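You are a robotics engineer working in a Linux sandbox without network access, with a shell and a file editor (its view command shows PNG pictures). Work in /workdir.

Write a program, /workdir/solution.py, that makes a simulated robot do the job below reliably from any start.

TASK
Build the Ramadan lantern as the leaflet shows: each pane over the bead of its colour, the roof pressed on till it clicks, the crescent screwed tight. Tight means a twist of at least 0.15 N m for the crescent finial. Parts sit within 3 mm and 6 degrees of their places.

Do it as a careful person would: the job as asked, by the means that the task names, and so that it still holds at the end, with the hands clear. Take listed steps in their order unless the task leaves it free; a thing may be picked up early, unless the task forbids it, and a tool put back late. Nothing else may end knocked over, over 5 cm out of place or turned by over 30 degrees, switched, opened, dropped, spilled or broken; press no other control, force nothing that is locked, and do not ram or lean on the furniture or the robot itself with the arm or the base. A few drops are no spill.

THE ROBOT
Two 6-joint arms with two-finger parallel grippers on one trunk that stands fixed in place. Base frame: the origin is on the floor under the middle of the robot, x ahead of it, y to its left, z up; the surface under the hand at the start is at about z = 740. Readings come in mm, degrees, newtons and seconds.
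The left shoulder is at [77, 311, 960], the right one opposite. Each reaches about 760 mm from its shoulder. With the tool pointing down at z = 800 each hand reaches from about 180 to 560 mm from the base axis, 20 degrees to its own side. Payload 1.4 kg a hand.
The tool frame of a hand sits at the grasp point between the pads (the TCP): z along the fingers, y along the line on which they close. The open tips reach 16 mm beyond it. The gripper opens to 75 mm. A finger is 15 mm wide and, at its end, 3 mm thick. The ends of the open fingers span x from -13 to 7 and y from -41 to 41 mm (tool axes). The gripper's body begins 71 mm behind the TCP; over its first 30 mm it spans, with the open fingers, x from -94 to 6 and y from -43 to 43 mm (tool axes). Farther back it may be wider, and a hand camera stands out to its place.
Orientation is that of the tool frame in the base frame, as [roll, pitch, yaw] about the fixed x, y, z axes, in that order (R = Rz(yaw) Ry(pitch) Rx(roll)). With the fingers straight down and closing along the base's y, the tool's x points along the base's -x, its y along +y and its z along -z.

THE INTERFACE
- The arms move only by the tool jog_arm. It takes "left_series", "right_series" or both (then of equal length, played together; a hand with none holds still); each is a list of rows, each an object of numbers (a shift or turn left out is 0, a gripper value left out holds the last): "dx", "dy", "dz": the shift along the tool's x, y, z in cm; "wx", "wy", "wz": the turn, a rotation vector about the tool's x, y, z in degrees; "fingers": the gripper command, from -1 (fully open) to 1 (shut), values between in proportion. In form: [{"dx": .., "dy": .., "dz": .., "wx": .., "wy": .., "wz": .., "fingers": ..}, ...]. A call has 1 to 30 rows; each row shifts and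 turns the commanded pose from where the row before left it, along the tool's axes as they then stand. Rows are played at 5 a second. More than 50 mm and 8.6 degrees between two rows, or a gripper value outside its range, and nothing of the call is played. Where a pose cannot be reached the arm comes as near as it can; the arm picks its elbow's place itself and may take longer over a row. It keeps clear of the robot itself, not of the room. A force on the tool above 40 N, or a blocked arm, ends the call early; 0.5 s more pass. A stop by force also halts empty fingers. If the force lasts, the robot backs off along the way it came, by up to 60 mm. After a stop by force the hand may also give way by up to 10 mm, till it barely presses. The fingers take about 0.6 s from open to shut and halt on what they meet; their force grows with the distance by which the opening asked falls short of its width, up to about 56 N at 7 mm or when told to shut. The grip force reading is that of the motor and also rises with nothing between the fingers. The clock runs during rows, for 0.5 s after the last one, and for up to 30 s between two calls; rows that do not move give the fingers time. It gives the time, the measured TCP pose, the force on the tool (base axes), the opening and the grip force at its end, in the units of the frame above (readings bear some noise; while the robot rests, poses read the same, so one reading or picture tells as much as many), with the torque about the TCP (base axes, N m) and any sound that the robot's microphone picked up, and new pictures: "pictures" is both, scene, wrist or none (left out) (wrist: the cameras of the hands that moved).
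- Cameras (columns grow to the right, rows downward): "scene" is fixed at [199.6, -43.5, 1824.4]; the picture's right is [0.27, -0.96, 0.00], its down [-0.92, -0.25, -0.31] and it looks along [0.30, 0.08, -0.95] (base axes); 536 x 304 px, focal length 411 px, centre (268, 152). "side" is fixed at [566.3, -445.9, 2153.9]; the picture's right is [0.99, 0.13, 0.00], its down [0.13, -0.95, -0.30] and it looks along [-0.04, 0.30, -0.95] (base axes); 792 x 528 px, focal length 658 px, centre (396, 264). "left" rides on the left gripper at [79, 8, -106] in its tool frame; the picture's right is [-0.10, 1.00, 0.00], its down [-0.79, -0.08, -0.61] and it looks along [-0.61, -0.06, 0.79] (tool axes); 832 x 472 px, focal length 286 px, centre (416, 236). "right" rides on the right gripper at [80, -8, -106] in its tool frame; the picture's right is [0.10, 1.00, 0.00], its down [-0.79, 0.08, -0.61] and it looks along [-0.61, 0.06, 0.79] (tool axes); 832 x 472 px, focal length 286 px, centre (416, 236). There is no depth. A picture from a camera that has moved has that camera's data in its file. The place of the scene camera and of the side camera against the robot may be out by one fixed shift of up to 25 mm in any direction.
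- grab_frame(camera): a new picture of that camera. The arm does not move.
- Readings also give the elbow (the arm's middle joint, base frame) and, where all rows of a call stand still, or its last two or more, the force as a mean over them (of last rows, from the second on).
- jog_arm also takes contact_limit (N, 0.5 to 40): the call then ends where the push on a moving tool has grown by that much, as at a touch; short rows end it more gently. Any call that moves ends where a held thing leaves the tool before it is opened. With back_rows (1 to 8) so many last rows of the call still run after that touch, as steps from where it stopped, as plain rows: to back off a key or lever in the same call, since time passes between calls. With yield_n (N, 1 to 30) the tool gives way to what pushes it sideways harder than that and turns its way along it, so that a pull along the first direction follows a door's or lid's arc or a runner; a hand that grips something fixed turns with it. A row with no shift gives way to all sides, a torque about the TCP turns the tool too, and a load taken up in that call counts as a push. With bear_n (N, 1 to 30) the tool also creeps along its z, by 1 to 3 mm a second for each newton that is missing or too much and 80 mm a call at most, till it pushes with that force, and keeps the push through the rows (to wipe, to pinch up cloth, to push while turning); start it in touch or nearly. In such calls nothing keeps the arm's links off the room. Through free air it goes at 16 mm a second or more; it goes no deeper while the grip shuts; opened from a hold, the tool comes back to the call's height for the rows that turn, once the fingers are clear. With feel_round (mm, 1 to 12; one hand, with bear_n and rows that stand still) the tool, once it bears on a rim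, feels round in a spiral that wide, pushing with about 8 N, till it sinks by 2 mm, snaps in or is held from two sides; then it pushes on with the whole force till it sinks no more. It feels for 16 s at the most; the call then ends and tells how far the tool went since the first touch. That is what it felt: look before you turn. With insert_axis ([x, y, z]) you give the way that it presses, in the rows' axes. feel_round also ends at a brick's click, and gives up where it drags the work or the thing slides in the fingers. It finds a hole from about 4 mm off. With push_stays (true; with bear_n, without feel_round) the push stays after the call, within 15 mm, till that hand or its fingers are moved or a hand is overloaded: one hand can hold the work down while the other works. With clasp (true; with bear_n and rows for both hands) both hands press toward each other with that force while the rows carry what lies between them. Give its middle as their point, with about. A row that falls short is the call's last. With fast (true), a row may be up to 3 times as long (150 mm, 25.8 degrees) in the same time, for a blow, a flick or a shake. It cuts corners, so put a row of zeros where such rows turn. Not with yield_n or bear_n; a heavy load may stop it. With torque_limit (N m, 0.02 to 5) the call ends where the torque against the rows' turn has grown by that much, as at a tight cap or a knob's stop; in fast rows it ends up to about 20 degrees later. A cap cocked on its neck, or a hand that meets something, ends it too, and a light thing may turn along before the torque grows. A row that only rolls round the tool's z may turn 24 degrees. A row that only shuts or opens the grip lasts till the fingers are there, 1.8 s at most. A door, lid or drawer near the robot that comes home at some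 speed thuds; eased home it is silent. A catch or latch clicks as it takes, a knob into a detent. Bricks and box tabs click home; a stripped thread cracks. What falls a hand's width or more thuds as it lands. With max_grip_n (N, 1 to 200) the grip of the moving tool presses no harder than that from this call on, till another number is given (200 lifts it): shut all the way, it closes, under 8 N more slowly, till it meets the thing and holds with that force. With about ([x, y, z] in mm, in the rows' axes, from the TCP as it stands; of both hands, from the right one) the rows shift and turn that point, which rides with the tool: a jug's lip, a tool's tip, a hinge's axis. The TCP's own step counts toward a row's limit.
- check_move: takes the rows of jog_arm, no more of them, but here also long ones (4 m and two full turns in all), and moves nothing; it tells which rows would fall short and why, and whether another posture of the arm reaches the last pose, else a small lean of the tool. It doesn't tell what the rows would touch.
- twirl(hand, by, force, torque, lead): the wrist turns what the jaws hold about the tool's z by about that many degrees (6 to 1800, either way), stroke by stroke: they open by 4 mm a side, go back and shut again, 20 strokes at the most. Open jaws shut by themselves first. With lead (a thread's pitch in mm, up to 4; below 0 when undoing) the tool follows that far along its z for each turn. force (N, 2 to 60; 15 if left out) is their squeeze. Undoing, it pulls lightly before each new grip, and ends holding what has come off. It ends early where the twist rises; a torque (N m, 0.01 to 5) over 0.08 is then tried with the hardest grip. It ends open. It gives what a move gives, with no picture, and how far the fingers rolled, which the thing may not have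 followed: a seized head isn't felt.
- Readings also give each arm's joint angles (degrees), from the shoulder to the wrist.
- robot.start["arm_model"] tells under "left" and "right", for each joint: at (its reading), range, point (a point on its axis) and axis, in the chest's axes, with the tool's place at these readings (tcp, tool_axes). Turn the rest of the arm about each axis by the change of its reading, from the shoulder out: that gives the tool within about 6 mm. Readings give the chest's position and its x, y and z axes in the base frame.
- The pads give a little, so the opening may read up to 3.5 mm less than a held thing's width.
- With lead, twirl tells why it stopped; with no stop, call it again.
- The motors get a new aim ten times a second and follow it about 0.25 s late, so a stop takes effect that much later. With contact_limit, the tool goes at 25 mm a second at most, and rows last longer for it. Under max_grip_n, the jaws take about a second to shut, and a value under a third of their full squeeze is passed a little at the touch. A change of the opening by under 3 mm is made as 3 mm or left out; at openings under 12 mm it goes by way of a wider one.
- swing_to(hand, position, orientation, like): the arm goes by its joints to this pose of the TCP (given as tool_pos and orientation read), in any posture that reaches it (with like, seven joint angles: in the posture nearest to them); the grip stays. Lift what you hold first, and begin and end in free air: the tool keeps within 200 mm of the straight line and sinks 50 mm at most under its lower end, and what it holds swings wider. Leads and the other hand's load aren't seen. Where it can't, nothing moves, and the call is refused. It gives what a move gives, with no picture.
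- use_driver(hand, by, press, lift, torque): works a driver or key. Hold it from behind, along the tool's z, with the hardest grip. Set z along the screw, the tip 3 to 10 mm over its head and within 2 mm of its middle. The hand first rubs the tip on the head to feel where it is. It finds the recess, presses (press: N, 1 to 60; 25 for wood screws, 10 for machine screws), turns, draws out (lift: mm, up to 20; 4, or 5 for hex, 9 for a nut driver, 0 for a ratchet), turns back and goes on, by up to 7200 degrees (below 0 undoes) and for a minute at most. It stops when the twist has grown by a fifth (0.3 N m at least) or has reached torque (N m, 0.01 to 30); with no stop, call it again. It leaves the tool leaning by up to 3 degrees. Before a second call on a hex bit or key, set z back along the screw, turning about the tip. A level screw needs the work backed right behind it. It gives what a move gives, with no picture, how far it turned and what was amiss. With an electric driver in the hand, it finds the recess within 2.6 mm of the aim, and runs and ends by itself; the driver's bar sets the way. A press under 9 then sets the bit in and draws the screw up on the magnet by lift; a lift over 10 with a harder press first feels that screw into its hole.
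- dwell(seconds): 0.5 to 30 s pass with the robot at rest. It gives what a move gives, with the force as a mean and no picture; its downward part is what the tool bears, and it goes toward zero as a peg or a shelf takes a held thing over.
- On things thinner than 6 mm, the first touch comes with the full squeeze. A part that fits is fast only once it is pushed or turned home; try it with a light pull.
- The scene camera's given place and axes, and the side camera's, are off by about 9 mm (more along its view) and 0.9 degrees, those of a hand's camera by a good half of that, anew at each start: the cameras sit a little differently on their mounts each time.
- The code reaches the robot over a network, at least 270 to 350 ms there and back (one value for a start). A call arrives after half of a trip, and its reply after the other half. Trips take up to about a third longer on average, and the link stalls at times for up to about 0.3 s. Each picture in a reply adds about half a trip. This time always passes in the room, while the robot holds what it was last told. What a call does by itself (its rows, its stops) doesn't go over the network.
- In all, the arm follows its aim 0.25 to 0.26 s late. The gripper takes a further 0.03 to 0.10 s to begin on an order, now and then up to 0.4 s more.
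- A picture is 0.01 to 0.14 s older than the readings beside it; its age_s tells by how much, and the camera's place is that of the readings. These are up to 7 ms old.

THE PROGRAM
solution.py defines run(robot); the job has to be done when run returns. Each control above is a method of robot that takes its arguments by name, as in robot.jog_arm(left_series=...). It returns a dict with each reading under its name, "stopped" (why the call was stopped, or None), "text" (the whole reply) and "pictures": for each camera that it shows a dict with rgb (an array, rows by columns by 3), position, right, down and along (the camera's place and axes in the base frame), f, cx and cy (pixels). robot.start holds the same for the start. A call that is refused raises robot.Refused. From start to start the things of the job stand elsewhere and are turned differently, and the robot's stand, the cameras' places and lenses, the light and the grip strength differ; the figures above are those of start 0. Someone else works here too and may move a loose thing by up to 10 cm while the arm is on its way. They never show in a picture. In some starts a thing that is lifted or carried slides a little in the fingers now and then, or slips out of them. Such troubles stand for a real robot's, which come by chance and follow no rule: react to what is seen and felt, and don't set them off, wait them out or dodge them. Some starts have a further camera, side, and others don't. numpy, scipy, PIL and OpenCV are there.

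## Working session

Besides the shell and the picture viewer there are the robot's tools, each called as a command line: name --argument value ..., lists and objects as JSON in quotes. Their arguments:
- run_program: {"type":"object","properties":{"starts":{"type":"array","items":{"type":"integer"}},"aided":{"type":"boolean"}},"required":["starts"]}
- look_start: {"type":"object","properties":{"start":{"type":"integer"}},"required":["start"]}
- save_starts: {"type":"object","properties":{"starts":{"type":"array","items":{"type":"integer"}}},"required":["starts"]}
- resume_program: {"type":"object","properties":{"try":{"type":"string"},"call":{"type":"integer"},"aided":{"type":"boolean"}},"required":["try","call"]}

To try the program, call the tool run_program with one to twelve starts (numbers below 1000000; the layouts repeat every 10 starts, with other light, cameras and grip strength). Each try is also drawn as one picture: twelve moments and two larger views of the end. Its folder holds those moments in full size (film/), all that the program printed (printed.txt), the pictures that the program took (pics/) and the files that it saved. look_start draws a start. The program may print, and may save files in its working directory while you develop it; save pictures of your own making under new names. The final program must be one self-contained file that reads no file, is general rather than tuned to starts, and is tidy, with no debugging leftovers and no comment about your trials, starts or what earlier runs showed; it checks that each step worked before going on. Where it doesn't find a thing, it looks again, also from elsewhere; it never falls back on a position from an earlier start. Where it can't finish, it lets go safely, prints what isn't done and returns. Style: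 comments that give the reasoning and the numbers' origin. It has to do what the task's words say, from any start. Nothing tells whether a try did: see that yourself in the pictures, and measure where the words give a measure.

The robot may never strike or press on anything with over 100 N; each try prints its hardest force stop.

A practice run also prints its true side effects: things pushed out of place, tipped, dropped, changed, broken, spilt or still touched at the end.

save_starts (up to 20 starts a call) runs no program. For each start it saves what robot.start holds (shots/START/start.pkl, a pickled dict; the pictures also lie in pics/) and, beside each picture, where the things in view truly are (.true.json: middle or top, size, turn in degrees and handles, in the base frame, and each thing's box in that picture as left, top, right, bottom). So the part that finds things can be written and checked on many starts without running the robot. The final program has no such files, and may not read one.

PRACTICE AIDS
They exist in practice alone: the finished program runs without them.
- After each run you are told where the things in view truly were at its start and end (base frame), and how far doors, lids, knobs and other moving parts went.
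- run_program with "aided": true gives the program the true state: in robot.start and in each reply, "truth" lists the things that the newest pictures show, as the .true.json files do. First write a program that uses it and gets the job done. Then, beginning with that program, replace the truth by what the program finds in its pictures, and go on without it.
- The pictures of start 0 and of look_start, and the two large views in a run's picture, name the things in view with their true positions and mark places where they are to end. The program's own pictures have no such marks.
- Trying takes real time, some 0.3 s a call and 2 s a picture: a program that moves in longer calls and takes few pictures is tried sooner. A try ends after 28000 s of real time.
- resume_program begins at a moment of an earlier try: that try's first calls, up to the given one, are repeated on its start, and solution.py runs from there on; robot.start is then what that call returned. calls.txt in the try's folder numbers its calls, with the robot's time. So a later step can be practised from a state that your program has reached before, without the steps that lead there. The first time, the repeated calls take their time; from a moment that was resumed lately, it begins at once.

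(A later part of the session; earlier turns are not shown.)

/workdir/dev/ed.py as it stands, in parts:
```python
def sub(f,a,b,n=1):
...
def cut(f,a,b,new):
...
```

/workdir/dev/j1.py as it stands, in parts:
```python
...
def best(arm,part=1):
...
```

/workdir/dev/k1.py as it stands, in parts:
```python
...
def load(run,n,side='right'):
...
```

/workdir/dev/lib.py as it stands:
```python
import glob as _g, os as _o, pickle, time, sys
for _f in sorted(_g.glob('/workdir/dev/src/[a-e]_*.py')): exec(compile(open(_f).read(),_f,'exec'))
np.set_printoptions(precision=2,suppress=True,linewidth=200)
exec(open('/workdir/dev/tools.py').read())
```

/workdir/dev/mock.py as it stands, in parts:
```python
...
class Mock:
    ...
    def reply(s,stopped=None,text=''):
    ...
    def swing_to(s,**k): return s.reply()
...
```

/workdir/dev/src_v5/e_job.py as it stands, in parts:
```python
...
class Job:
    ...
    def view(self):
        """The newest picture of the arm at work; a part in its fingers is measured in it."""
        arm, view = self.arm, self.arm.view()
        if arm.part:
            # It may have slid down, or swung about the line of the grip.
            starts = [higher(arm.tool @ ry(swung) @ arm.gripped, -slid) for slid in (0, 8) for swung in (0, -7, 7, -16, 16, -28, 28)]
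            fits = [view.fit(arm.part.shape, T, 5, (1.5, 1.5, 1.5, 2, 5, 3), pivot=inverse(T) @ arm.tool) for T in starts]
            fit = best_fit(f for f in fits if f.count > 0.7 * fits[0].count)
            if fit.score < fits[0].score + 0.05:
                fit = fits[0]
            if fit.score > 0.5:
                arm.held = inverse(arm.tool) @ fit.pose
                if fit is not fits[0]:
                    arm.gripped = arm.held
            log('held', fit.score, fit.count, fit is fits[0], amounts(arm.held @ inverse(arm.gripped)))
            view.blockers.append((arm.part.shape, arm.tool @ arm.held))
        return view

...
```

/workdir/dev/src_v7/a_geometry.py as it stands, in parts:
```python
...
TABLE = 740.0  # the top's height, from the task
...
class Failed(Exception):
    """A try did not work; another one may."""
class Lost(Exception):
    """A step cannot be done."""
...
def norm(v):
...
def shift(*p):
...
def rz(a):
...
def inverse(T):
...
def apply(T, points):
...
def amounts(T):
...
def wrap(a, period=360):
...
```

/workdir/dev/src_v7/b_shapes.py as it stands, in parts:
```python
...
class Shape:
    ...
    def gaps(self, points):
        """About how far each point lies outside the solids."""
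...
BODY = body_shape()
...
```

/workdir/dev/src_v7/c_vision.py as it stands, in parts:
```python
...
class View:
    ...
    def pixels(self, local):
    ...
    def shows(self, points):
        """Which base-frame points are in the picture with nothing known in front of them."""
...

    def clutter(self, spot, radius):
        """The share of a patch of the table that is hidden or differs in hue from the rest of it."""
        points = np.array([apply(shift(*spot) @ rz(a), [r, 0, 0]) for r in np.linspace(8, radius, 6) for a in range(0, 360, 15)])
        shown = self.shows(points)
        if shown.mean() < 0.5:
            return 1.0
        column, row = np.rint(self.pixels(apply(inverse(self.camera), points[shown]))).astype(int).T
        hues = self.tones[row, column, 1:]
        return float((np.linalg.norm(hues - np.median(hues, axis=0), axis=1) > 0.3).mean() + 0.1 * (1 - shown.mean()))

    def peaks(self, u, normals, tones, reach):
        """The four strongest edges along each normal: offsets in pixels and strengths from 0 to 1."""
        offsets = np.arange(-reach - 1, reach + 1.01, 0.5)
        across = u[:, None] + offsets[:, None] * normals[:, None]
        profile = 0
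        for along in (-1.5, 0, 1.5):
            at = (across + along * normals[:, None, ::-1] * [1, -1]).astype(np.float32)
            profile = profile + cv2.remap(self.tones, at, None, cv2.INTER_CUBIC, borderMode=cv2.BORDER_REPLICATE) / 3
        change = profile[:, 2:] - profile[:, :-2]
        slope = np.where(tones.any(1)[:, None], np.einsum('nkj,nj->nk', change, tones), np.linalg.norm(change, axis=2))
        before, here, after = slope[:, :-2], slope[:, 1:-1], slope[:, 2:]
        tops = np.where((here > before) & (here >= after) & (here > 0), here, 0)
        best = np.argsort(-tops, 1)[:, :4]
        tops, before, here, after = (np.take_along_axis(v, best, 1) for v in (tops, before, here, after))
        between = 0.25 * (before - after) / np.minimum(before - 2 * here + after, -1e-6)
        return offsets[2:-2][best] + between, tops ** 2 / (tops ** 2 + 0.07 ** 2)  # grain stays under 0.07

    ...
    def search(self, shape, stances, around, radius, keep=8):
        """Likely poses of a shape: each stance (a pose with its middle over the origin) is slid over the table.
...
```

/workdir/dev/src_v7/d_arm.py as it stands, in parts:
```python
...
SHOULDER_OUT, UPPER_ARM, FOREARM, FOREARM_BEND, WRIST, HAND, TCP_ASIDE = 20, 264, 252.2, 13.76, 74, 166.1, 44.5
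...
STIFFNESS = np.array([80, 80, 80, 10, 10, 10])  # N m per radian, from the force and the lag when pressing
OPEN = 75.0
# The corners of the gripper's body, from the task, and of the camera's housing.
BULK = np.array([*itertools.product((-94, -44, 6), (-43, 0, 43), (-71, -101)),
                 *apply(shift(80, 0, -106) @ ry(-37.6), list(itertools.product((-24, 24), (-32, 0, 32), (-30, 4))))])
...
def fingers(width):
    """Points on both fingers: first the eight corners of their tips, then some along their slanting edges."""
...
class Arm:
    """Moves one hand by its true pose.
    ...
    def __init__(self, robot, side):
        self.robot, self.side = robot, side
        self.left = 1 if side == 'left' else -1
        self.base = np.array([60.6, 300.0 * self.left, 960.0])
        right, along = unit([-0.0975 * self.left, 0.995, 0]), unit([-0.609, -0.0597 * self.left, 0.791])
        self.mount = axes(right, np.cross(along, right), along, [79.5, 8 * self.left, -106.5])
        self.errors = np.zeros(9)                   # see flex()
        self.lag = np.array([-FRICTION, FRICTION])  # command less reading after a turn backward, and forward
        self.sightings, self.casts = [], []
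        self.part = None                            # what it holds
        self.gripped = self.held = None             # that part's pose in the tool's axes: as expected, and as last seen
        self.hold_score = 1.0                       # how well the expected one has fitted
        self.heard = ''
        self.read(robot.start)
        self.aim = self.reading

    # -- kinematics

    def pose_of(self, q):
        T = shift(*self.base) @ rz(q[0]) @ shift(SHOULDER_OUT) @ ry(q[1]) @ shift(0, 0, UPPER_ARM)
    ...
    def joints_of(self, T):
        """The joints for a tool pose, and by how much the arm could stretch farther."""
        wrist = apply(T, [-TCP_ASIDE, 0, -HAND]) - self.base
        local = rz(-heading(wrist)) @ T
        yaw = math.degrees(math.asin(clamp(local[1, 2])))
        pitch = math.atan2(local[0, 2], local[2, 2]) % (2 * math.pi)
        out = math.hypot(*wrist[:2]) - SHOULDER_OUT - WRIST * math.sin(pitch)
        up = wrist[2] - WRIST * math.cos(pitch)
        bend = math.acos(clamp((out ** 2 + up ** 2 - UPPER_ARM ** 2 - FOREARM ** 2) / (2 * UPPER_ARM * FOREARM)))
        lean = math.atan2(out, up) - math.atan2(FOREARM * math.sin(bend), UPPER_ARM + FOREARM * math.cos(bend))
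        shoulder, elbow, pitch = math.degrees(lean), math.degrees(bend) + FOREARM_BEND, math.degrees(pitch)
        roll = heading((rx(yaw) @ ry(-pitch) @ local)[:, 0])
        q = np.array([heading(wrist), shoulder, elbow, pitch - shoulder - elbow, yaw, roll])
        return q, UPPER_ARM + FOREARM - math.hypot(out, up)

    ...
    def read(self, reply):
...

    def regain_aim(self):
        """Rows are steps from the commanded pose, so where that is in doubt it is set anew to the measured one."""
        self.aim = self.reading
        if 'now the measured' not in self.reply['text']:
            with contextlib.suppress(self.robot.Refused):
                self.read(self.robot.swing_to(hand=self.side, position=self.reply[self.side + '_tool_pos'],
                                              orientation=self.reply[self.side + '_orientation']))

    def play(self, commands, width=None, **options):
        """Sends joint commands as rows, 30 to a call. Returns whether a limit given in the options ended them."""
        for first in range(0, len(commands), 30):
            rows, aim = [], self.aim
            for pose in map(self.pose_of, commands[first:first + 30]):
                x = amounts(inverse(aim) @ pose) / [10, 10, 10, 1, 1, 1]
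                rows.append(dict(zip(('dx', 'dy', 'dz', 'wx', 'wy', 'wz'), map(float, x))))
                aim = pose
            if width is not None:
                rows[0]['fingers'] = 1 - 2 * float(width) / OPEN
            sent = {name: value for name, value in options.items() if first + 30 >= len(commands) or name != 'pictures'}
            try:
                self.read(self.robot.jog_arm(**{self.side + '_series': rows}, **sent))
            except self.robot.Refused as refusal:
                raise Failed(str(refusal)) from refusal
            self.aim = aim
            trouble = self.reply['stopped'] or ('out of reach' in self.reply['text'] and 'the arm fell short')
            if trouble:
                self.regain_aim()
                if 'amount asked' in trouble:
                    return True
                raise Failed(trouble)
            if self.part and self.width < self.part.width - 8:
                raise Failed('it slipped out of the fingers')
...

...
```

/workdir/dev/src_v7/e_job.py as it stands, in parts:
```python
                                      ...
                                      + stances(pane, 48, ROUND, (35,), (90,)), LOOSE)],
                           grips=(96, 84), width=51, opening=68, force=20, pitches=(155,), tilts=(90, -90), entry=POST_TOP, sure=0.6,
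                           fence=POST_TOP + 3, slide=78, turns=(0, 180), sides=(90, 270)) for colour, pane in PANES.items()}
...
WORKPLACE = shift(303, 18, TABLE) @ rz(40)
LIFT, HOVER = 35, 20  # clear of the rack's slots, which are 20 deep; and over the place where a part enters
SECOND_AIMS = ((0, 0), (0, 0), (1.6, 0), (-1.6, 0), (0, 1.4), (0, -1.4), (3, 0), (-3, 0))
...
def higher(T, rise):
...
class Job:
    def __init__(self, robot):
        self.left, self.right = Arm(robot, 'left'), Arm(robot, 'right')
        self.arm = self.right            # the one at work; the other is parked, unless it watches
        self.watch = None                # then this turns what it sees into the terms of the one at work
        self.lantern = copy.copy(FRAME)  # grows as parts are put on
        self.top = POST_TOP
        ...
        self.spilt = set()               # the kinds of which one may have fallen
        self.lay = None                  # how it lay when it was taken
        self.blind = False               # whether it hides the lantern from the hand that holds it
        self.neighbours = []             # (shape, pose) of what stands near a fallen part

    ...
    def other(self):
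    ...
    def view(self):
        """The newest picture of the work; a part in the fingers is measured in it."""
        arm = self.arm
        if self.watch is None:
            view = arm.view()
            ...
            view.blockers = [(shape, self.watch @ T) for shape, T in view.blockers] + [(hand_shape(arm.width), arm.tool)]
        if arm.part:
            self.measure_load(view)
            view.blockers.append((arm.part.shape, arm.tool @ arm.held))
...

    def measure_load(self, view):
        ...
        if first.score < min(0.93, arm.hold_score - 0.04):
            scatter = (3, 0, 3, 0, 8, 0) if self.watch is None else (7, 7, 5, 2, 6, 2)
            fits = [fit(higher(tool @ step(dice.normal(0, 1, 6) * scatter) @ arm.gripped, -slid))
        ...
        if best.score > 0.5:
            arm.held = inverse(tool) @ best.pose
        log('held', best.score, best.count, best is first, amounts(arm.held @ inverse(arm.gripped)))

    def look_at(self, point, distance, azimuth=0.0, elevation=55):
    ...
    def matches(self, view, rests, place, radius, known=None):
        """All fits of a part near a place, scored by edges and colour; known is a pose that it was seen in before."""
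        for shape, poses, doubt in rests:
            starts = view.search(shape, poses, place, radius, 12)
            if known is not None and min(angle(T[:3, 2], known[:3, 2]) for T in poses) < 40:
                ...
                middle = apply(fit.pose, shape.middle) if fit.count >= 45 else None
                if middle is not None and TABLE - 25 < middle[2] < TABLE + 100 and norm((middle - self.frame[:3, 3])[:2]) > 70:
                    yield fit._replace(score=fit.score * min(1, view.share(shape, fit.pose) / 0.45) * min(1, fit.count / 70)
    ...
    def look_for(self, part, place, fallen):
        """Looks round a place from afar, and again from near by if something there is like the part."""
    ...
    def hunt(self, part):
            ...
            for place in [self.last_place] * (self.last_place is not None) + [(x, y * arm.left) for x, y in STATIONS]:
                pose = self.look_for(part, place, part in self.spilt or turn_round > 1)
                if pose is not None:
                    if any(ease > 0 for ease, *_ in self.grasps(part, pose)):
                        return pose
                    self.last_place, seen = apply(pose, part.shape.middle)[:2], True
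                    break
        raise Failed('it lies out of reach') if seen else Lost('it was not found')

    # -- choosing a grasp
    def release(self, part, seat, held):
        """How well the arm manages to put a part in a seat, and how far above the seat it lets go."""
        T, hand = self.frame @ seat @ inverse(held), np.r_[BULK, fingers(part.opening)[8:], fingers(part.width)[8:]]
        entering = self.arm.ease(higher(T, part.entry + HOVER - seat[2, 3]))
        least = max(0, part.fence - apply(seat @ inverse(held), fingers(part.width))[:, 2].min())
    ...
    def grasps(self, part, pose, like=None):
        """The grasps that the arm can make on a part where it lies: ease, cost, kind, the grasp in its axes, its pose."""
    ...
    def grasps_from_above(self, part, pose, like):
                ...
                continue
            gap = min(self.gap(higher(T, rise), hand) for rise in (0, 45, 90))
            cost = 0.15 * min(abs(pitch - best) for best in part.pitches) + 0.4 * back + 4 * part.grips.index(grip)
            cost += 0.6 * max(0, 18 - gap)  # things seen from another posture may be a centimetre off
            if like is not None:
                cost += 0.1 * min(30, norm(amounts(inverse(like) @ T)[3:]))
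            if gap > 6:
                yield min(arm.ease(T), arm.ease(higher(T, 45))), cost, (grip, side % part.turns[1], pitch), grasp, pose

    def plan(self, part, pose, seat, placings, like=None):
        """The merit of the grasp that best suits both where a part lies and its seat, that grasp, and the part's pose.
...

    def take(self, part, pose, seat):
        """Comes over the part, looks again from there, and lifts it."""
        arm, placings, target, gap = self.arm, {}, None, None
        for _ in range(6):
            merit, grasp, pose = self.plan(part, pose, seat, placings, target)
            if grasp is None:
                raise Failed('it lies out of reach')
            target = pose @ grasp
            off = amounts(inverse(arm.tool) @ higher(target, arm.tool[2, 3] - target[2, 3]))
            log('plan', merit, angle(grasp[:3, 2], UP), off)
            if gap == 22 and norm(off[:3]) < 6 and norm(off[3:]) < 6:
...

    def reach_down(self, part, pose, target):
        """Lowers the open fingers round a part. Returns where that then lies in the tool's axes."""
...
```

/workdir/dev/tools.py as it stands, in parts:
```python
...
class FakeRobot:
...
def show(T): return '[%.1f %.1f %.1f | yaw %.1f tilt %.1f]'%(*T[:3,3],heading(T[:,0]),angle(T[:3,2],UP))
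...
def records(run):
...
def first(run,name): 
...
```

run_program --starts '[0]' --aided true

```text
start 0: the program ran to its end; ended at 37 s after 42 calls; force stops 0; side effects: none; picture: runs/037_start0/film.png
truly, at the start (base frame, mm): lantern frame middle [550.0, 26.0, 804.0], turned -114.0 degrees; tall wax candle middle [460.0, 317.0, 795.0], turned -82.0 degrees; red pane middle [524.0, 326.0, 803.0], turned -82.0 degrees; green pane middle [513.0, 402.0, 803.0], turned -82.0 degrees; blue pane middle [535.0, 251.0, 803.0], turned -82.0 degrees; red pane middle [585.0, 412.0, 803.0], turned -82.0 degrees; green pane middle [607.0, 262.0, 803.0], turned -82.0 degrees; blue pane middle [596.0, 337.0, 803.0], turned -82.0 degrees; copper dome middle [562.0, -397.0, 773.0], turned 117.0 degrees; lantern roof middle [512.0, -251.0, 808.0], turned -111.0 degrees; crescent finial middle [427.0, -448.0, 749.0], turned 22.0 degrees; roof board middle [493.0, -281.0, 746.0], turned -77.0 degrees; pane board middle [529.0, 327.0, 756.0], turned -82.0 degrees
truly, at the end (base frame, mm): lantern frame middle [550.0, 26.0, 804.0], turned -114.0 degrees; tall wax candle middle [460.0, 317.0, 795.0], turned -82.0 degrees; red pane middle [524.0, 326.0, 803.0], turned -82.0 degrees; green pane middle [513.0, 402.0, 803.0], turned -82.0 degrees; blue pane middle [535.0, 251.0, 803.0], turned -82.0 degrees; red pane middle [585.0, 412.0, 803.0], turned -82.0 degrees; green pane middle [607.0, 262.0, 803.0], turned -82.0 degrees; blue pane middle [596.0, 337.0, 803.0], turned -82.0 degrees; copper dome middle [562.0, -397.0, 773.0], turned 117.0 degrees; lantern roof middle [512.0, -251.0, 808.0], turned -111.0 degrees; crescent finial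 middle [427.0, -448.0, 749.0], turned 22.0 degrees; roof board middle [493.0, -281.0, 746.0], turned -77.0 degrees; pane board middle [529.0, 327.0, 756.0], turned -82.0 degrees
giver 18 90 0 -30
   270 135 gap 42 101 OK h
   270 145 gap 43 90 OK h
   270 155 gap 42 75 OK h
   270 165 gap 41 64 OK h
   270 175 gap 36 59 OK h
   270 185 gap 27 47 OK h
giver 18 90 0 -50
   270 145 gap 43 90 OK h
   270 155 gap 42 75 OK h
   270 165 gap 41 64 OK h
   270 175 gap 36 59 OK h
   270 185 gap 27 47 OK h
   270 195 gap 18 28 OK h
   270 205 gap 9 9 OK h
giver 18 270 210 50
   90 135 gap 56 91 OK h
   90 145 gap 55 86 OK h
   90 155 gap 55 78 OK h
   90 165 gap 55 67 OK h
   90 175 gap 53 53 OK h
   90 185 gap 37 37 OK h
   90 195 gap 18 18 OK h
   90 205 gap -1 -1 OK h
giver 32 90 0 -30
   270 135 gap 30 87 OK h
   270 145 gap 31 82 OK h
   270 155 gap 30 74 OK h
   270 165 gap 29 61 OK h
   270 175 gap 29 47 OK h
   270 185 gap 23 33 OK h
giver 6 25 0 -70
   90 135 gap 57 92 OK h
   90 145 gap 55 109 OK h
   90 155 gap 54 135 OK h
   270 165 gap 54 206 OK h
   270 175 gap 55 187 OK h
   270 185 gap 52 167 OK h
   270 195 gap 51 147 OK h
   270 205 gap 52 126 OK h
```

```bash
cd /workdir/runs/037_start0; ls; tail -12 calls.txt | cut -c1-300; cd ../../dev; python - <<'E'
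from lib import *
R={r['call']:r for r in records('036_start3000') if r['kind']=='call'}
S=pickle.load(open('../shots/200/start.pkl','rb')); a=Arm(FakeRobot(S),'left'); b=Arm(FakeRobot(S),'right')
for c in (568,569,570,571):
    r=dict(R[c]['rep'],text=''); a.read(r); b.read(r); print(c,R[c].get('name'),show(a.reading),show(b.reading),a.q.round(1))
A,B=a.reading,b.reading; print(apply(A,[-TCP_ASIDE,0,-HAND]),apply(B,[-TCP_ASIDE,0,-HAND]),BODY.gaps(apply(inverse(A)@B,BULK)).min(),BODY.gaps(apply(inverse(B)@A,BULK)).min())
E
```

```text
calls.txt
film
film.png
pics
printed.txt
solution.py
31 31.1 s check_move
32 31.4 s check_move
33 31.8 s check_move
34 33.8 s jog_arm
35 34.2 s check_move
36 34.5 s check_move
37 34.9 s check_move
38 35.2 s check_move
39 35.5 s check_move
40 35.8 s check_move
41 36.1 s check_move
42 36.5 s check_move
568 jog_arm [347.4 37.5 997.9 | yaw -170.2 tilt 119.0] [234.7 -110.8 1082.3 | yaw -132.1 tilt 142.0] [-60.4   8.  104.3  41.9  57.4 -58. ]
569 swing_to [347.5 37.7 997.8 | yaw -170.1 tilt 119.1] [234.8 -110.8 1082.4 | yaw -132.1 tilt 142.0] [-60.3   8.  104.2  42.1  57.3 -58.2]
570 dwell [347.5 37.7 997.7 | yaw -170.2 tilt 119.1] [234.6 -110.6 1082.9 | yaw -132.1 tilt 141.9] [-60.3   8.  104.3  41.9  57.3 -58. ]
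571 jog_arm [347.5 37.7 997.7 | yaw -170.2 tilt 119.1] [234.7 -110.6 1083.0 | yaw -132.1 tilt 141.9] [-60.3   8.  104.3  41.9  57.3 -58. ]
[ 228.14    6.21 1117.41] [ 192.28 -163.17 1241.13] 26.875655934928346 112.4064623857011
```

View /workdir/runs/037_start0/film.png

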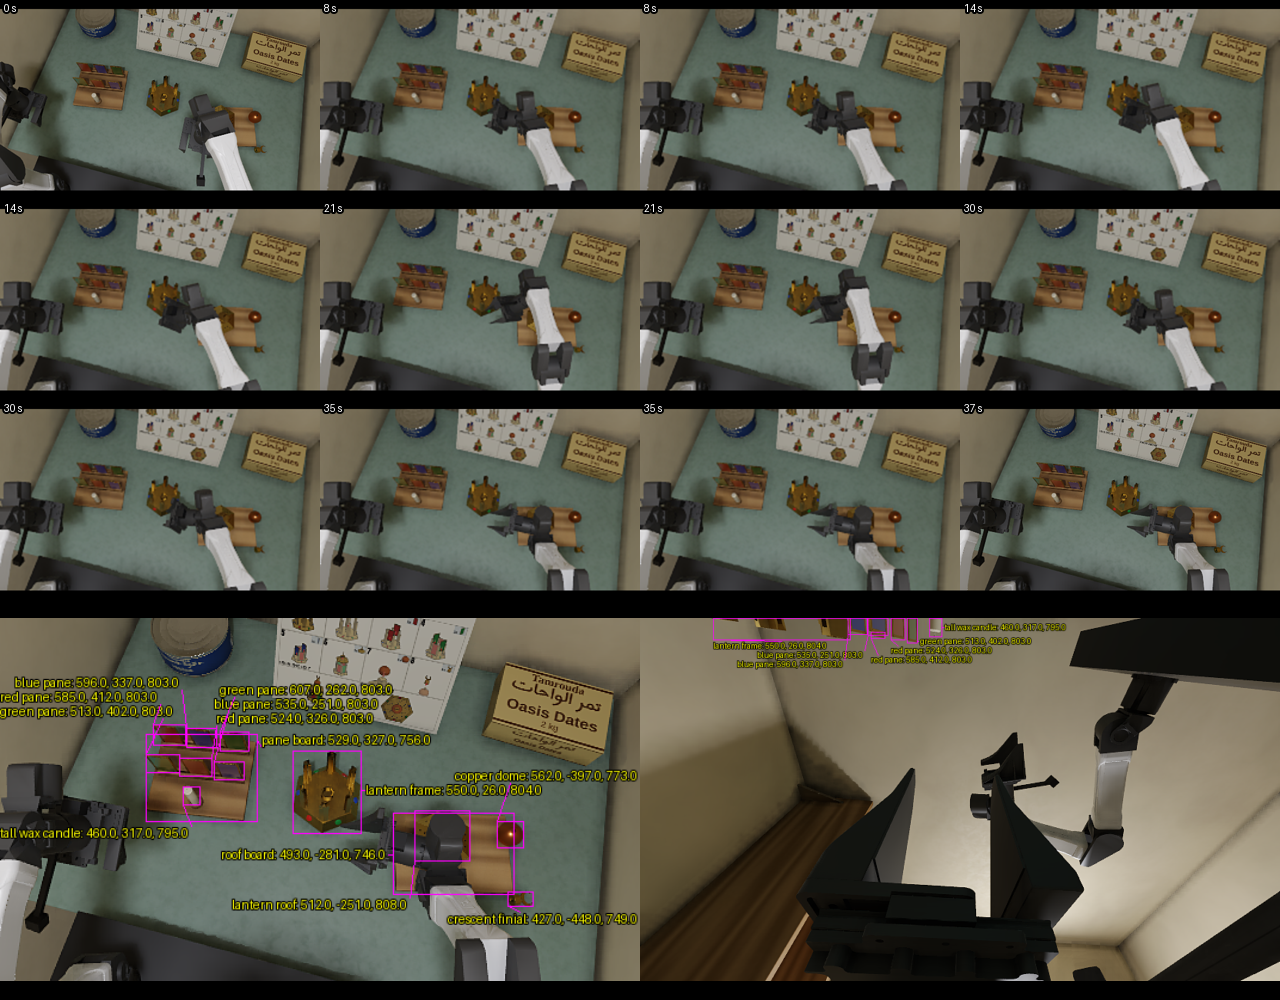

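```bash
cd /workdir/runs; python - <<'E'
import glob,re,numpy as np,collections
H=collections.defaultdict(list); I=collections.defaultdict(list)
for f in sorted(glob.glob('03[0-3]_*/out.txt'))+['036_start153/out.txt']:
    part=None
    for l in open(f):
        if '=====' in l: part=l.split()[-1]
        if 'STATE screw' in l: part='screw'
        m=re.search(r' held ([\d.]+) (\d+)',l)
        if m: H[part].append((float(m[1]),int(m[2]),f[:12]))
        m=re.search(r' inspect ([\d.]+) (\d+) \(([\d.]+), array\(\[(.*)\]',l)
        if m and float(m[1])>.5: I[part].append([float(m[1]),int(m[2]),float(m[3]),*map(float,m[4].split(','))])
np.set_printoptions(precision=2,suppress=True,linewidth=200)
for p,v in H.items(): print(p,len(v),sorted(v)[:4])
for p,v in I.items(): v=np.array(v); print(p,len(v),'\n min',v.min(0),'\n max',v.max(0))
E
```

```text
candle 118 [(0.5, 70, '032_start149'), (0.51, 79, '032_start149'), (0.53, 76, '032_start149'), (0.54, 77, '032_start149')]
pane 438 [(0.52, 122, '032_start146'), (0.52, 122, '032_start146'), (0.53, 123, '032_start141'), (0.54, 123, '032_start141')]
roof 142 [(0.79, 327, '032_start144'), (0.8, 329, '032_start150'), (0.81, 329, '032_start150'), (0.81, 329, '033_start146')]
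dome 24 [(0.82, 72, '033_start145'), (0.83, 72, '033_start145'), (0.83, 72, '033_start145'), (0.84, 72, '033_start145')]
finial 77 [(0.64, 89, '033_start146'), (0.64, 89, '033_start146'), (0.64, 92, '033_start146'), (0.64, 92, '033_start146')]
candle 19 
 min [ 0.7  62.    0.75 -0.73 -0.32 -1.33 -0.73 -0.93  0.  ] 
 max [ 0.95 76.    1.    0.21  0.58  3.04  0.29  0.37  0.01]
pane 109 
 min [ 0.57 31.    0.4  -0.01 -1.14 -2.99 -0.89 -0.05 -1.18] 
 max [ 1.   54.    1.    0.01  0.83  2.09  1.51  0.1   1.74]
roof 7 
 min [  0.77 285.     0.43  -0.69  -0.65  -0.12  -0.17  -0.46  -1.27] 
 max [  0.93 322.     0.6   -0.03   0.36   0.79   0.21   0.26   0.64]
dome 7 
 min [ 0.77 75.    0.5  -0.55 -0.91 -1.31 -0.38 -0.43 -0.01] 
 max [ 0.97 80.    0.58  0.88  0.47 -0.19  0.51  0.6   0.06]
finial 7 
 min [  0.73 108.     0.72  -0.48  -1.14  -0.52  -0.32  -0.66  -4.3 ] 
 max [  0.92 109.     0.88   0.89   0.58   1.04   0.48   0.45 169.67]
screw 14 
 min [   0.72  107.      0.47   -0.49   -0.33   -0.29   -0.79   -0.57 -168.37] 
 max [  0.97 110.     0.94   0.3    0.92   7.56   0.17   0.83 162.74]
```

```bash
cd /workdir/dev; cat ed.py; cat src/a_geometry.py | head -50; cat tools.py | head -120
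```

```text
def sub(f,a,b,n=1):
    s=open('/workdir/dev/src/'+f).read(); assert s.count(a)>=1,(f,a); open('/workdir/dev/src/'+f,'w').write(s.replace(a,b,n))
def cut(f,a,b,new):
    s=open('/workdir/dev/src/'+f).read(); i=s.index(a); j=s.index(b,i); open('/workdir/dev/src/'+f,'w').write(s[:i]+new+s[j:])
A,B,C,D,J='a_geometry.py','b_shapes.py','c_vision.py','d_arm.py','e_job.py'
"""Builds the Ramadan lantern in the leaflet's order: candle, panes, roof, dome, crescent.

The arms are soft and their readings are some degrees off, while the fits are a millimetre or two.
So every part is measured by fitting its edges to a wrist picture, both where it lies and again in
the fingers, and is then moved against the lantern as that same picture shows it.

Lengths are in mm, angles in degrees, forces in N. A pose is a 4 x 4 matrix in the base frame.
"""
import contextlib
import copy
import itertools
import math
from collections import namedtuple
from dataclasses import dataclass

import cv2
import numpy as np
from scipy.optimize import least_squares
from scipy.spatial import ConvexHull

TABLE = 740.0  # the top's height, from the task
UP, ZERO = np.array([0.0, 0.0, 1.0]), np.zeros(3)


class Failed(Exception):
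    """A try did not work; another one may."""


class Lost(Exception):
    """A step cannot be done."""


# ---------------------------------------------------------------- geometry

def norm(v):
    return float(np.linalg.norm(v))


def unit(v):
    return np.asarray(v, float) / norm(v)


def clamp(cosine):
    return min(1.0, max(-1.0, cosine))


def shift(*p):
    T = np.eye(4)
    T[:len(p), 3] = p
    return T

def overlay(view,things,box=None,sc=3,solid=True):
    E=[view.edges(s,T,solid=solid)[1:3] for s,T in things]; U=np.concatenate([e[0] for e in E])
    if box is None: box=(*np.maximum(U.min(0)-15,0).astype(int),*(U.max(0)+15).astype(int)) if len(U) else (0,0,832,472)
    img=cv2.resize((255*(view.rgb[box[1]:box[3],box[0]:box[2]]/255.)**.7).astype(np.uint8),None,fx=sc,fy=sc,interpolation=cv2.INTER_CUBIC)
    for (u,n),col in zip(E,[(0,255,255),(255,0,255),(255,255,255),(0,255,0)]*9):
        for a,b in zip(u,n):
            q=(a-box[:2]+.5)*sc-.5; t=np.array([b[1],-b[0]])*1.5
            cv2.line(img,tuple(((q-t)*16).astype(int)),tuple(((q+t)*16).astype(int)),col,1,cv2.LINE_AA,4)
    return img
def sheet(ims,nc,out):
    w=max(i.shape[1] for i in ims); h=max(i.shape[0] for i in ims); W=np.zeros((h*((len(ims)+nc-1)//nc),w*nc,3),np.uint8)
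    for k,i in enumerate(ims): W[(k//nc)*h:(k//nc)*h+i.shape[0],(k%nc)*w:(k%nc)*w+i.shape[1]]=i
    cv2.imwrite(out,W[...,::-1])
class FakeRobot:
    def __init__(s,rep): s.start=rep
def arm_of(rep,side=None):
    if isinstance(rep,str): rep=pickle.load(open(rep,'rb'))
    return Arm(FakeRobot(rep),side or list(rep['pictures'])[0])
def truth(rep,name): return [t for t in rep.get('truth',[]) if name in t['name']]
def tpose(t): return shift(*t['centre'])@rz(t['yaw'])@rx(t['tilt'])@shift(0,0,-t['size'][2]/2)
def show(T): return '[%.1f %.1f %.1f | yaw %.1f tilt %.1f]'%(*T[:3,3],heading(T[:,0]),angle(T[:3,2],UP))
# ---- run-time logging
KNOWN=set(); NCALL=[0]
def log(*a):
    print('#%d'%NCALL[0],*[round(x,2) if isinstance(x,float) else x for x in a],flush=True)
def note(kind,**k):
    with open('log.pkl','ab') as f: pickle.dump(dict(kind=kind,call=NCALL[0],**k),f)
class Logged:
    def __init__(s,robot): s.r=robot; s.start=robot.start; s.Refused=robot.Refused; s.truth={}; s.keep(robot.start)
    def keep(s,rep):
        if rep.get('truth'): s.truth=rep['truth']
    def __getattr__(s,name):
        def call(**k):
            rep=getattr(s.r,name)(**k); NCALL[0]+=1; s.keep(rep)
            note('call',name=name,args=k,rep={a:b for a,b in rep.items() if a!='pictures'})
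            if rep.get('stopped'): log('STOP',rep['stopped'])
            extra=[l for l in rep['text'].split('\n') if not l.startswith(('time','left_','right_','chest','truth')) and l.strip() and 'picture' not in l and 'joints allow' not in l and l!='taken' and 'head pan' not in l and 'stops so far' not in l]
            if extra and not rep.get('stopped'): log('TEXT',' / '.join(extra)[:300])
            return rep
        return call
def instrument():
    fit0=View.fit; play0=Arm.play; view0=Arm.view
    def view(s):
        v=view0(s); v.tag=(NCALL[0],s.side,s.width,s.tool); cv2.imwrite('v%03d_%s.png'%v.tag[:2],v.rgb[...,::-1],[16,1]); return v
    def fit(s,shape,guess,*a,**k):
        f=fit0(s,shape,guess,*a,**k)
        key=(shape.name,len(shape.marks),len(shape.solids),float(shape.limbs.sum()))
        if key not in KNOWN: KNOWN.add(key); note('shape',key=key,data=shape.__dict__)
        if f.pose is not None: note('fit',shape=key,name=shape.name,tag=getattr(s,'tag',None),camera=s.camera,f=s.f,guess=guess,pose=f.pose,score=f.score,count=f.count,info=f.info,caller=sys._getframe(1).f_code.co_name)
        return f
    def play(s,commands,*a,**k):
        r=play0(s,commands,*a,**k); note('play',side=s.side,command=s.command,q=s.q,lag=s.lag,errors=s.errors); return r
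    View.fit=fit; Arm.play=play; Arm.view=view
def save_state(job,name,**more):
    st=dict(call=NCALL[0],job={k:v for k,v in job.__dict__.items() if k not in('left','right','lantern','robot','arm','spilt','neighbours')},side=job.arm.side,lantern=job.lantern.__dict__,more=more,
            arms={a.side:{k:v for k,v in a.__dict__.items() if k not in('robot','reply','part','job')} for a in (job.left,job.right)})
    pickle.dump(st,open('state_%s.pkl'%name,'wb')); log('STATE',name)
def load_state(job,path):
    st=pickle.load(open(path,'rb')); job.__dict__.update(st['job']); job.lantern=copy.copy(FRAME); job.lantern.__dict__=st['lantern']; NCALL[0]=st['call']; job.arm=getattr(job,st['side'])
    for a in (job.left,job.right): a.__dict__.update(st['arms'][a.side])
    return st['more']
def records(run):
    out=[]
    with open('/workdir/runs/%s/log.pkl'%run,'rb') as f:
        while True:
            try: out.append(pickle.load(f))
            except EOFError: return out

def tfit(job,arm,R,name,shape,pick=None,T=None):
    """look at a thing known from the truth and fit it"""
    if T is None:
        ts=[t for t in R.start['truth']+list(R.truth) if name in t['name'] and 'board' not in t['name']]
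        t=pick(ts) if pick else ts[-1]; T=tpose(t)
    c=apply(T,shape.middle)
    P=[outlook(c,d,heading(c-arm.base),e) for d in (250,300,350) for e in (55,45)]
    job.travel(arm,[p for p in P if arm.room(p)>10 and p[2,3]>920][0],job.safe,width=10,pictures='wrist')
    v=arm.view(); C=v.search(shape,[shift(0,0,T[2,3])@shift(*-T[:3,3])@T],T[:2,3],0,keep=1)
    f=v.fit(shape,C[0],5); log(name,f.score,f.count,show(f.pose),show(T)); return f.pose
def first(run,name): 
    import json
    return tpose([t for t in json.load(open('/workdir/shots/%d/pics/000_scene.true.json'%(run%10)))['things'] if name in t['name'] and 'board' not in t['name']][0])

def view_of(run,r):
    """the View of a logged fit"""
    n,side,width,tool=r['tag']; rgb=cv2.imread('/workdir/runs/%s/v%03d_%s.png'%(run,n,side))[...,::-1].copy()
    v=View(dict(rgb=rgb,f=r['f'],cx=416,cy=236),r['camera'],colour_cast(rgb)); v.blockers.append((hand_shape(width),tool)); v.tag=r['tag']; return v
def watch_paths():
    j0=Job.__init__; f0=Arm.follow
    def init(job,robot): j0(job,robot); job.left.job=job.right.job=job
    def follow(arm,path,*a,**k):
        job=arm.__dict__.get('job')
        if job is not None and job.frame is not None and len(path)>30 and 'torque_limit' not in k and len(path)<40:
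            g=[job.gap(arm.true_pose(q),arm.points()) for q in [arm.q,*path]]
            if min(g)<min(g[0],g[-1],8)-2: log('NEAR',min(g),int(np.argmin(g)),g[0],g[-1])
        return f0(arm,path,*a,**k)
    Job.__init__=init; Arm.follow=follow
```

```bash
cd /workdir/dev; cp -r src src_v7b; cat > e2.py <<'E'
from ed import *
# ---- arm: always set the command anew after a mishap
cut(D,'    def regain_aim(self):','    def play(','''    def regain_aim(self):
        """Rows are steps from the commanded pose, so after a mishap that is set anew to where the hand has come to rest."""
        place, turned, joints = (self.reply[f'{self.side}_{name}'] for name in ('tool_pos', 'orientation', 'joint angles'))
        with contextlib.suppress(self.robot.Refused):
            self.read(self.robot.swing_to(hand=self.side, position=place, orientation=turned, like=joints))

''')
sub(D,'''                self.regain_aim()
                if 'amount asked' in trouble:
                    return True
''','''                self.aim = self.reading
                if 'amount asked' in trouble:
                    return True
                self.regain_aim()
''')
# ---- vision: the table's hue from a wider patch
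cut(C,'    def clutter(','    def peaks(','''    def clutter(self, spot, radius):
        """The share of a round patch that is hidden or differs in hue from the table, which fills most of a wider one."""
        radii = np.r_[np.linspace(8, radius, 6), np.linspace(100, 260, 6)]
        points = np.array([apply(shift(*spot) @ rz(a), [r, 0, 0]) for r in radii for a in range(0, 360, 15)])
        shown = self.shows(points)
        inner = shown[:len(points) // 2]
        if inner.mean() < 0.5:
            return 1.0
        column, row = np.rint(self.pixels(apply(inverse(self.camera), points[shown]))).astype(int).T
        hues = self.tones[row, column, 1:]
        strange = np.linalg.norm(hues - np.median(hues, axis=0), axis=1) > 0.3
        return float(strange[:inner.sum()].mean() + 0.1 * (1 - inner.mean()))

''')
# ---- job
sub(J,"grips=(96, 84), width=51, opening=68, force=20, pitches=(155,), tilts=(90, -90),","grips=(96, 84, 70), width=51, opening=68, force=20, pitches=(155,), tilts=(90, -90, 45, -45),")
sub(J,"LIFT, HOVER =","MEETING = shift(430, 0, TABLE + 215)  # where one hand passes a pane to the other, above all that stands about\nLIFT, HOVER =")
cut(J,"        self.arm = self.right            # the one","        self.lantern = copy","        self.arm = self.right            # the one at work; the other is parked, unless it holds out a pane\n")
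cut(J,"        self.lay = None","        self.neighbours = []             #","""        self.misses = []                 # the tool's poses in which the part in work could not be taken
        self.doubts = 0                  # how often the present grip on it has left too little to be seen
""")
cut(J,'''        arm = self.arm
        if self.watch is None:''',"        if arm.part:\n            self.measure_load","        arm, view = self.arm, self.arm.view()\n")
sub(J,"scatter = (3, 0, 3, 0, 8, 0) if self.watch is None else (7, 7, 5, 2, 6, 2)","scatter = (3, 0, 3, 0, 8, 0) if first.score > 0.4 else (8, 0, 8, 0, 12, 0)")
sub(J,"""            arm.held = inverse(tool) @ best.pose
""","""            arm.held = inverse(tool) @ best.pose
        arm.load_seen = best.score > 0.35
""")
sub(D,"        self.heard = ''\n        self.read(robot.start)","        self.load_seen = True                       # whether the last picture showed it\n        self.heard = ''\n        self.read(robot.start)")
sub(J,'''        for shape, poses, doubt in rests:
            starts''','''        ceiling = max(TABLE + 100, 0 if known is None else known[2, 3] + 80)
        for shape, poses, doubt in rests:
            starts''')
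sub(J,"TABLE - 25 < middle[2] < TABLE + 100 and","TABLE - 25 < middle[2] < ceiling and")
sub(J,"""                pose = self.look_for(part, place, part in self.spilt or turn_round > 1)
                if pose is not None:
                    if any(ease > 0 for ease, *_ in self.grasps(part, pose)):
""","""                # What is less likely comes second: a part that has fallen unnoticed, or the racked twin of a fallen pane.
                pose = self.look_for(part, place, (part in self.spilt) != (turn_round > 1))
                if pose is not None:
                    if any(ease > 0 for ease, *_ in self.grasps(part, pose)) or self.drags(part, pose):
""")
sub(J,"""        raise Failed('it lies out of reach') if seen else Lost('it was not found')
""","""        raise Lost('it lies out of reach' if seen else 'it was not found')
""")
sub(J,'''        T, hand = self.frame @ seat @ inverse(held), np.r_[BULK, fingers(part.opening)[8:], fingers(part.width)[8:]]
''','''        # A pane can only be steered in while the pads hold it and the camera sees its foot and what is below that.
        _, down, ahead = apply(inverse(self.arm.mount), held[:3, 3])
        if part.fence and (abs(inverse(held)[1, 3]) > 7 or not -0.5 < down / ahead < 0.25):
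            return -1, 0
        T, hand = self.frame @ seat @ inverse(held), np.r_[BULK, fingers(part.opening)[8:], fingers(part.width)[8:]]
''')
cut(J,"            gap = min(self.gap(higher(T, rise), hand) for rise in (0, 45, 90))\n            cost =","            if like is not None:","""            gap = min(self.gap(higher(T, rise), hand) for rise in (0, 45, 90))
            cost = 0.15 * min(abs(pitch - best) for best in part.pitches) + 0.4 * back + 4 * part.grips.index(grip)
            if part.fence and back > 7:  # the tips alone pinch it, so they should stand square on it, and not on its end
                cost = 0.6 * abs(wrap(pitch - 90, 180)) + 40 * (grip == part.grips[0])
            cost += 0.6 * max(0, 18 + 20 * bool(self.other.part) - gap)  # seen from another posture, things are 1 or 2 cm off
            cost += 0.15 * max(0, abs(apply(T, WRIST_POINT)[1]) - max(abs(T[1, 3]), 520))  # toward the wall
            cost += 15 * sum(norm(amounts(inverse(miss) @ T) * [1, 1, 1, 0.4, 0.4, 0.4]) < 12 for miss in self.misses)
""")
sub(D,"OPEN = 75.0\n","WRIST_POINT = np.array([-TCP_ASIDE, 0, -HAND])\nOPEN = 75.0\n")
sub(D,"apply(T, [-TCP_ASIDE, 0, -HAND]) - self.base","apply(T, WRIST_POINT) - self.base")
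cut(J,"    def take(self, part, pose, seat):","    def reach_down(",'''    def take(self, part, pose, seat):
        """Comes over the part, looks again from there, and lifts it."""
        arm, placings, target, gap = self.arm, {}, None, None
        self.misses.append(np.eye(4))
        for _ in range(6):
            merit, grasp, pose = self.plan(part, pose, seat, placings, target)
            if grasp is None:
                raise Failed('it lies out of reach')
            target = pose @ grasp
''' + open('src/e_job.py').read().split("            target = pose @ grasp\n")[1].split("    def reach_down(")[0])
E
python e2.py; grep -n "def take" -A45 src/e_job.py
```

```text
506:    def take(self, part, pose, seat):
507-        """Comes over the part, looks again from there, and lifts it."""
508-        arm, placings, target, gap = self.arm, {}, None, None
509-        self.misses.append(np.eye(4))
510-        for _ in range(6):
511-            merit, grasp, pose = self.plan(part, pose, seat, placings, target)
512-            if grasp is None:
513-                raise Failed('it lies out of reach')
514-            target = pose @ grasp
515-            off = amounts(inverse(arm.tool) @ higher(target, arm.tool[2, 3] - target[2, 3]))
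516-            log('plan', merit, angle(grasp[:3, 2], UP), off)
517-            if gap == 22 and norm(off[:3]) < 6 and norm(off[3:]) < 6:
518-                break
519-            if gap and norm(off[:3]) < 20 and norm(off[3:]) < 15:
520-                gap = 22
521-                arm.go(higher(target, max(gap, arm.tool[2, 3] - target[2, 3] - 8)), higher(target, gap), pace=0.5, pictures='wrist')
522-            else:
523-                gap = 45
524-                self.travel(higher(target, gap), width=part.opening, pictures='wrist')
525-            self.last_place = apply(pose, part.shape.middle)[:2]
526-            fit = self.spot(arm.view(), part, self.last_place, 0, True, pose)
527-            if fit.score < part.sure - 0.1:
528-                raise Failed('it is no longer where it was')
529-            pose = fit.pose
530-        arm.go(higher(target, 15), pace=0.3)
531-        arm.settle(ZERO, target[:3, 3] + 14 * UP, 1.5)
532-        held = self.reach_down(part, pose, target)
533-        arm.hold(width=0, max_grip_n=part.force)
534-        log('grip', arm.width, apply(held, part.grips[0] * UP))
535-        if abs(arm.width - part.width) > 4:
536-            arm.let_go(part.opening)
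537-            raise Failed('the fingers missed it')
538-        arm.part, arm.hold_score, self.lay, self.blind = part, 1.0, pose, False
539-        arm.held = arm.gripped = shift(0, -apply(held, part.grips[0] * UP)[1]) @ held  # the fingers centre it
540-        arm.go(higher(arm.tool, LIFT), pace=0.25)
541-
542-    def reach_down(self, part, pose, target):
543-        """Lowers the open fingers round a part. Returns where that then lies in the tool's axes."""
544-        arm = self.arm
545-        # A part that lies is hardly higher than the error in height, so there the tips go on till they touch.
546-        low = apply(pose, part.shape.marks[:, 0])[:, 2].min() > apply(target, fingers(0))[:, 2].min() - 4
547-        extra = 8 * (low and part is not DOME_PART)
548-        short = arm.sink(ZERO, target[:3, 3] - extra * UP) - extra
549-        # A finger may have landed on a board's edge; close beside the part it gets past that.
550-        for aside in (0, 5, -5):
551-            if low and short > 5:
```

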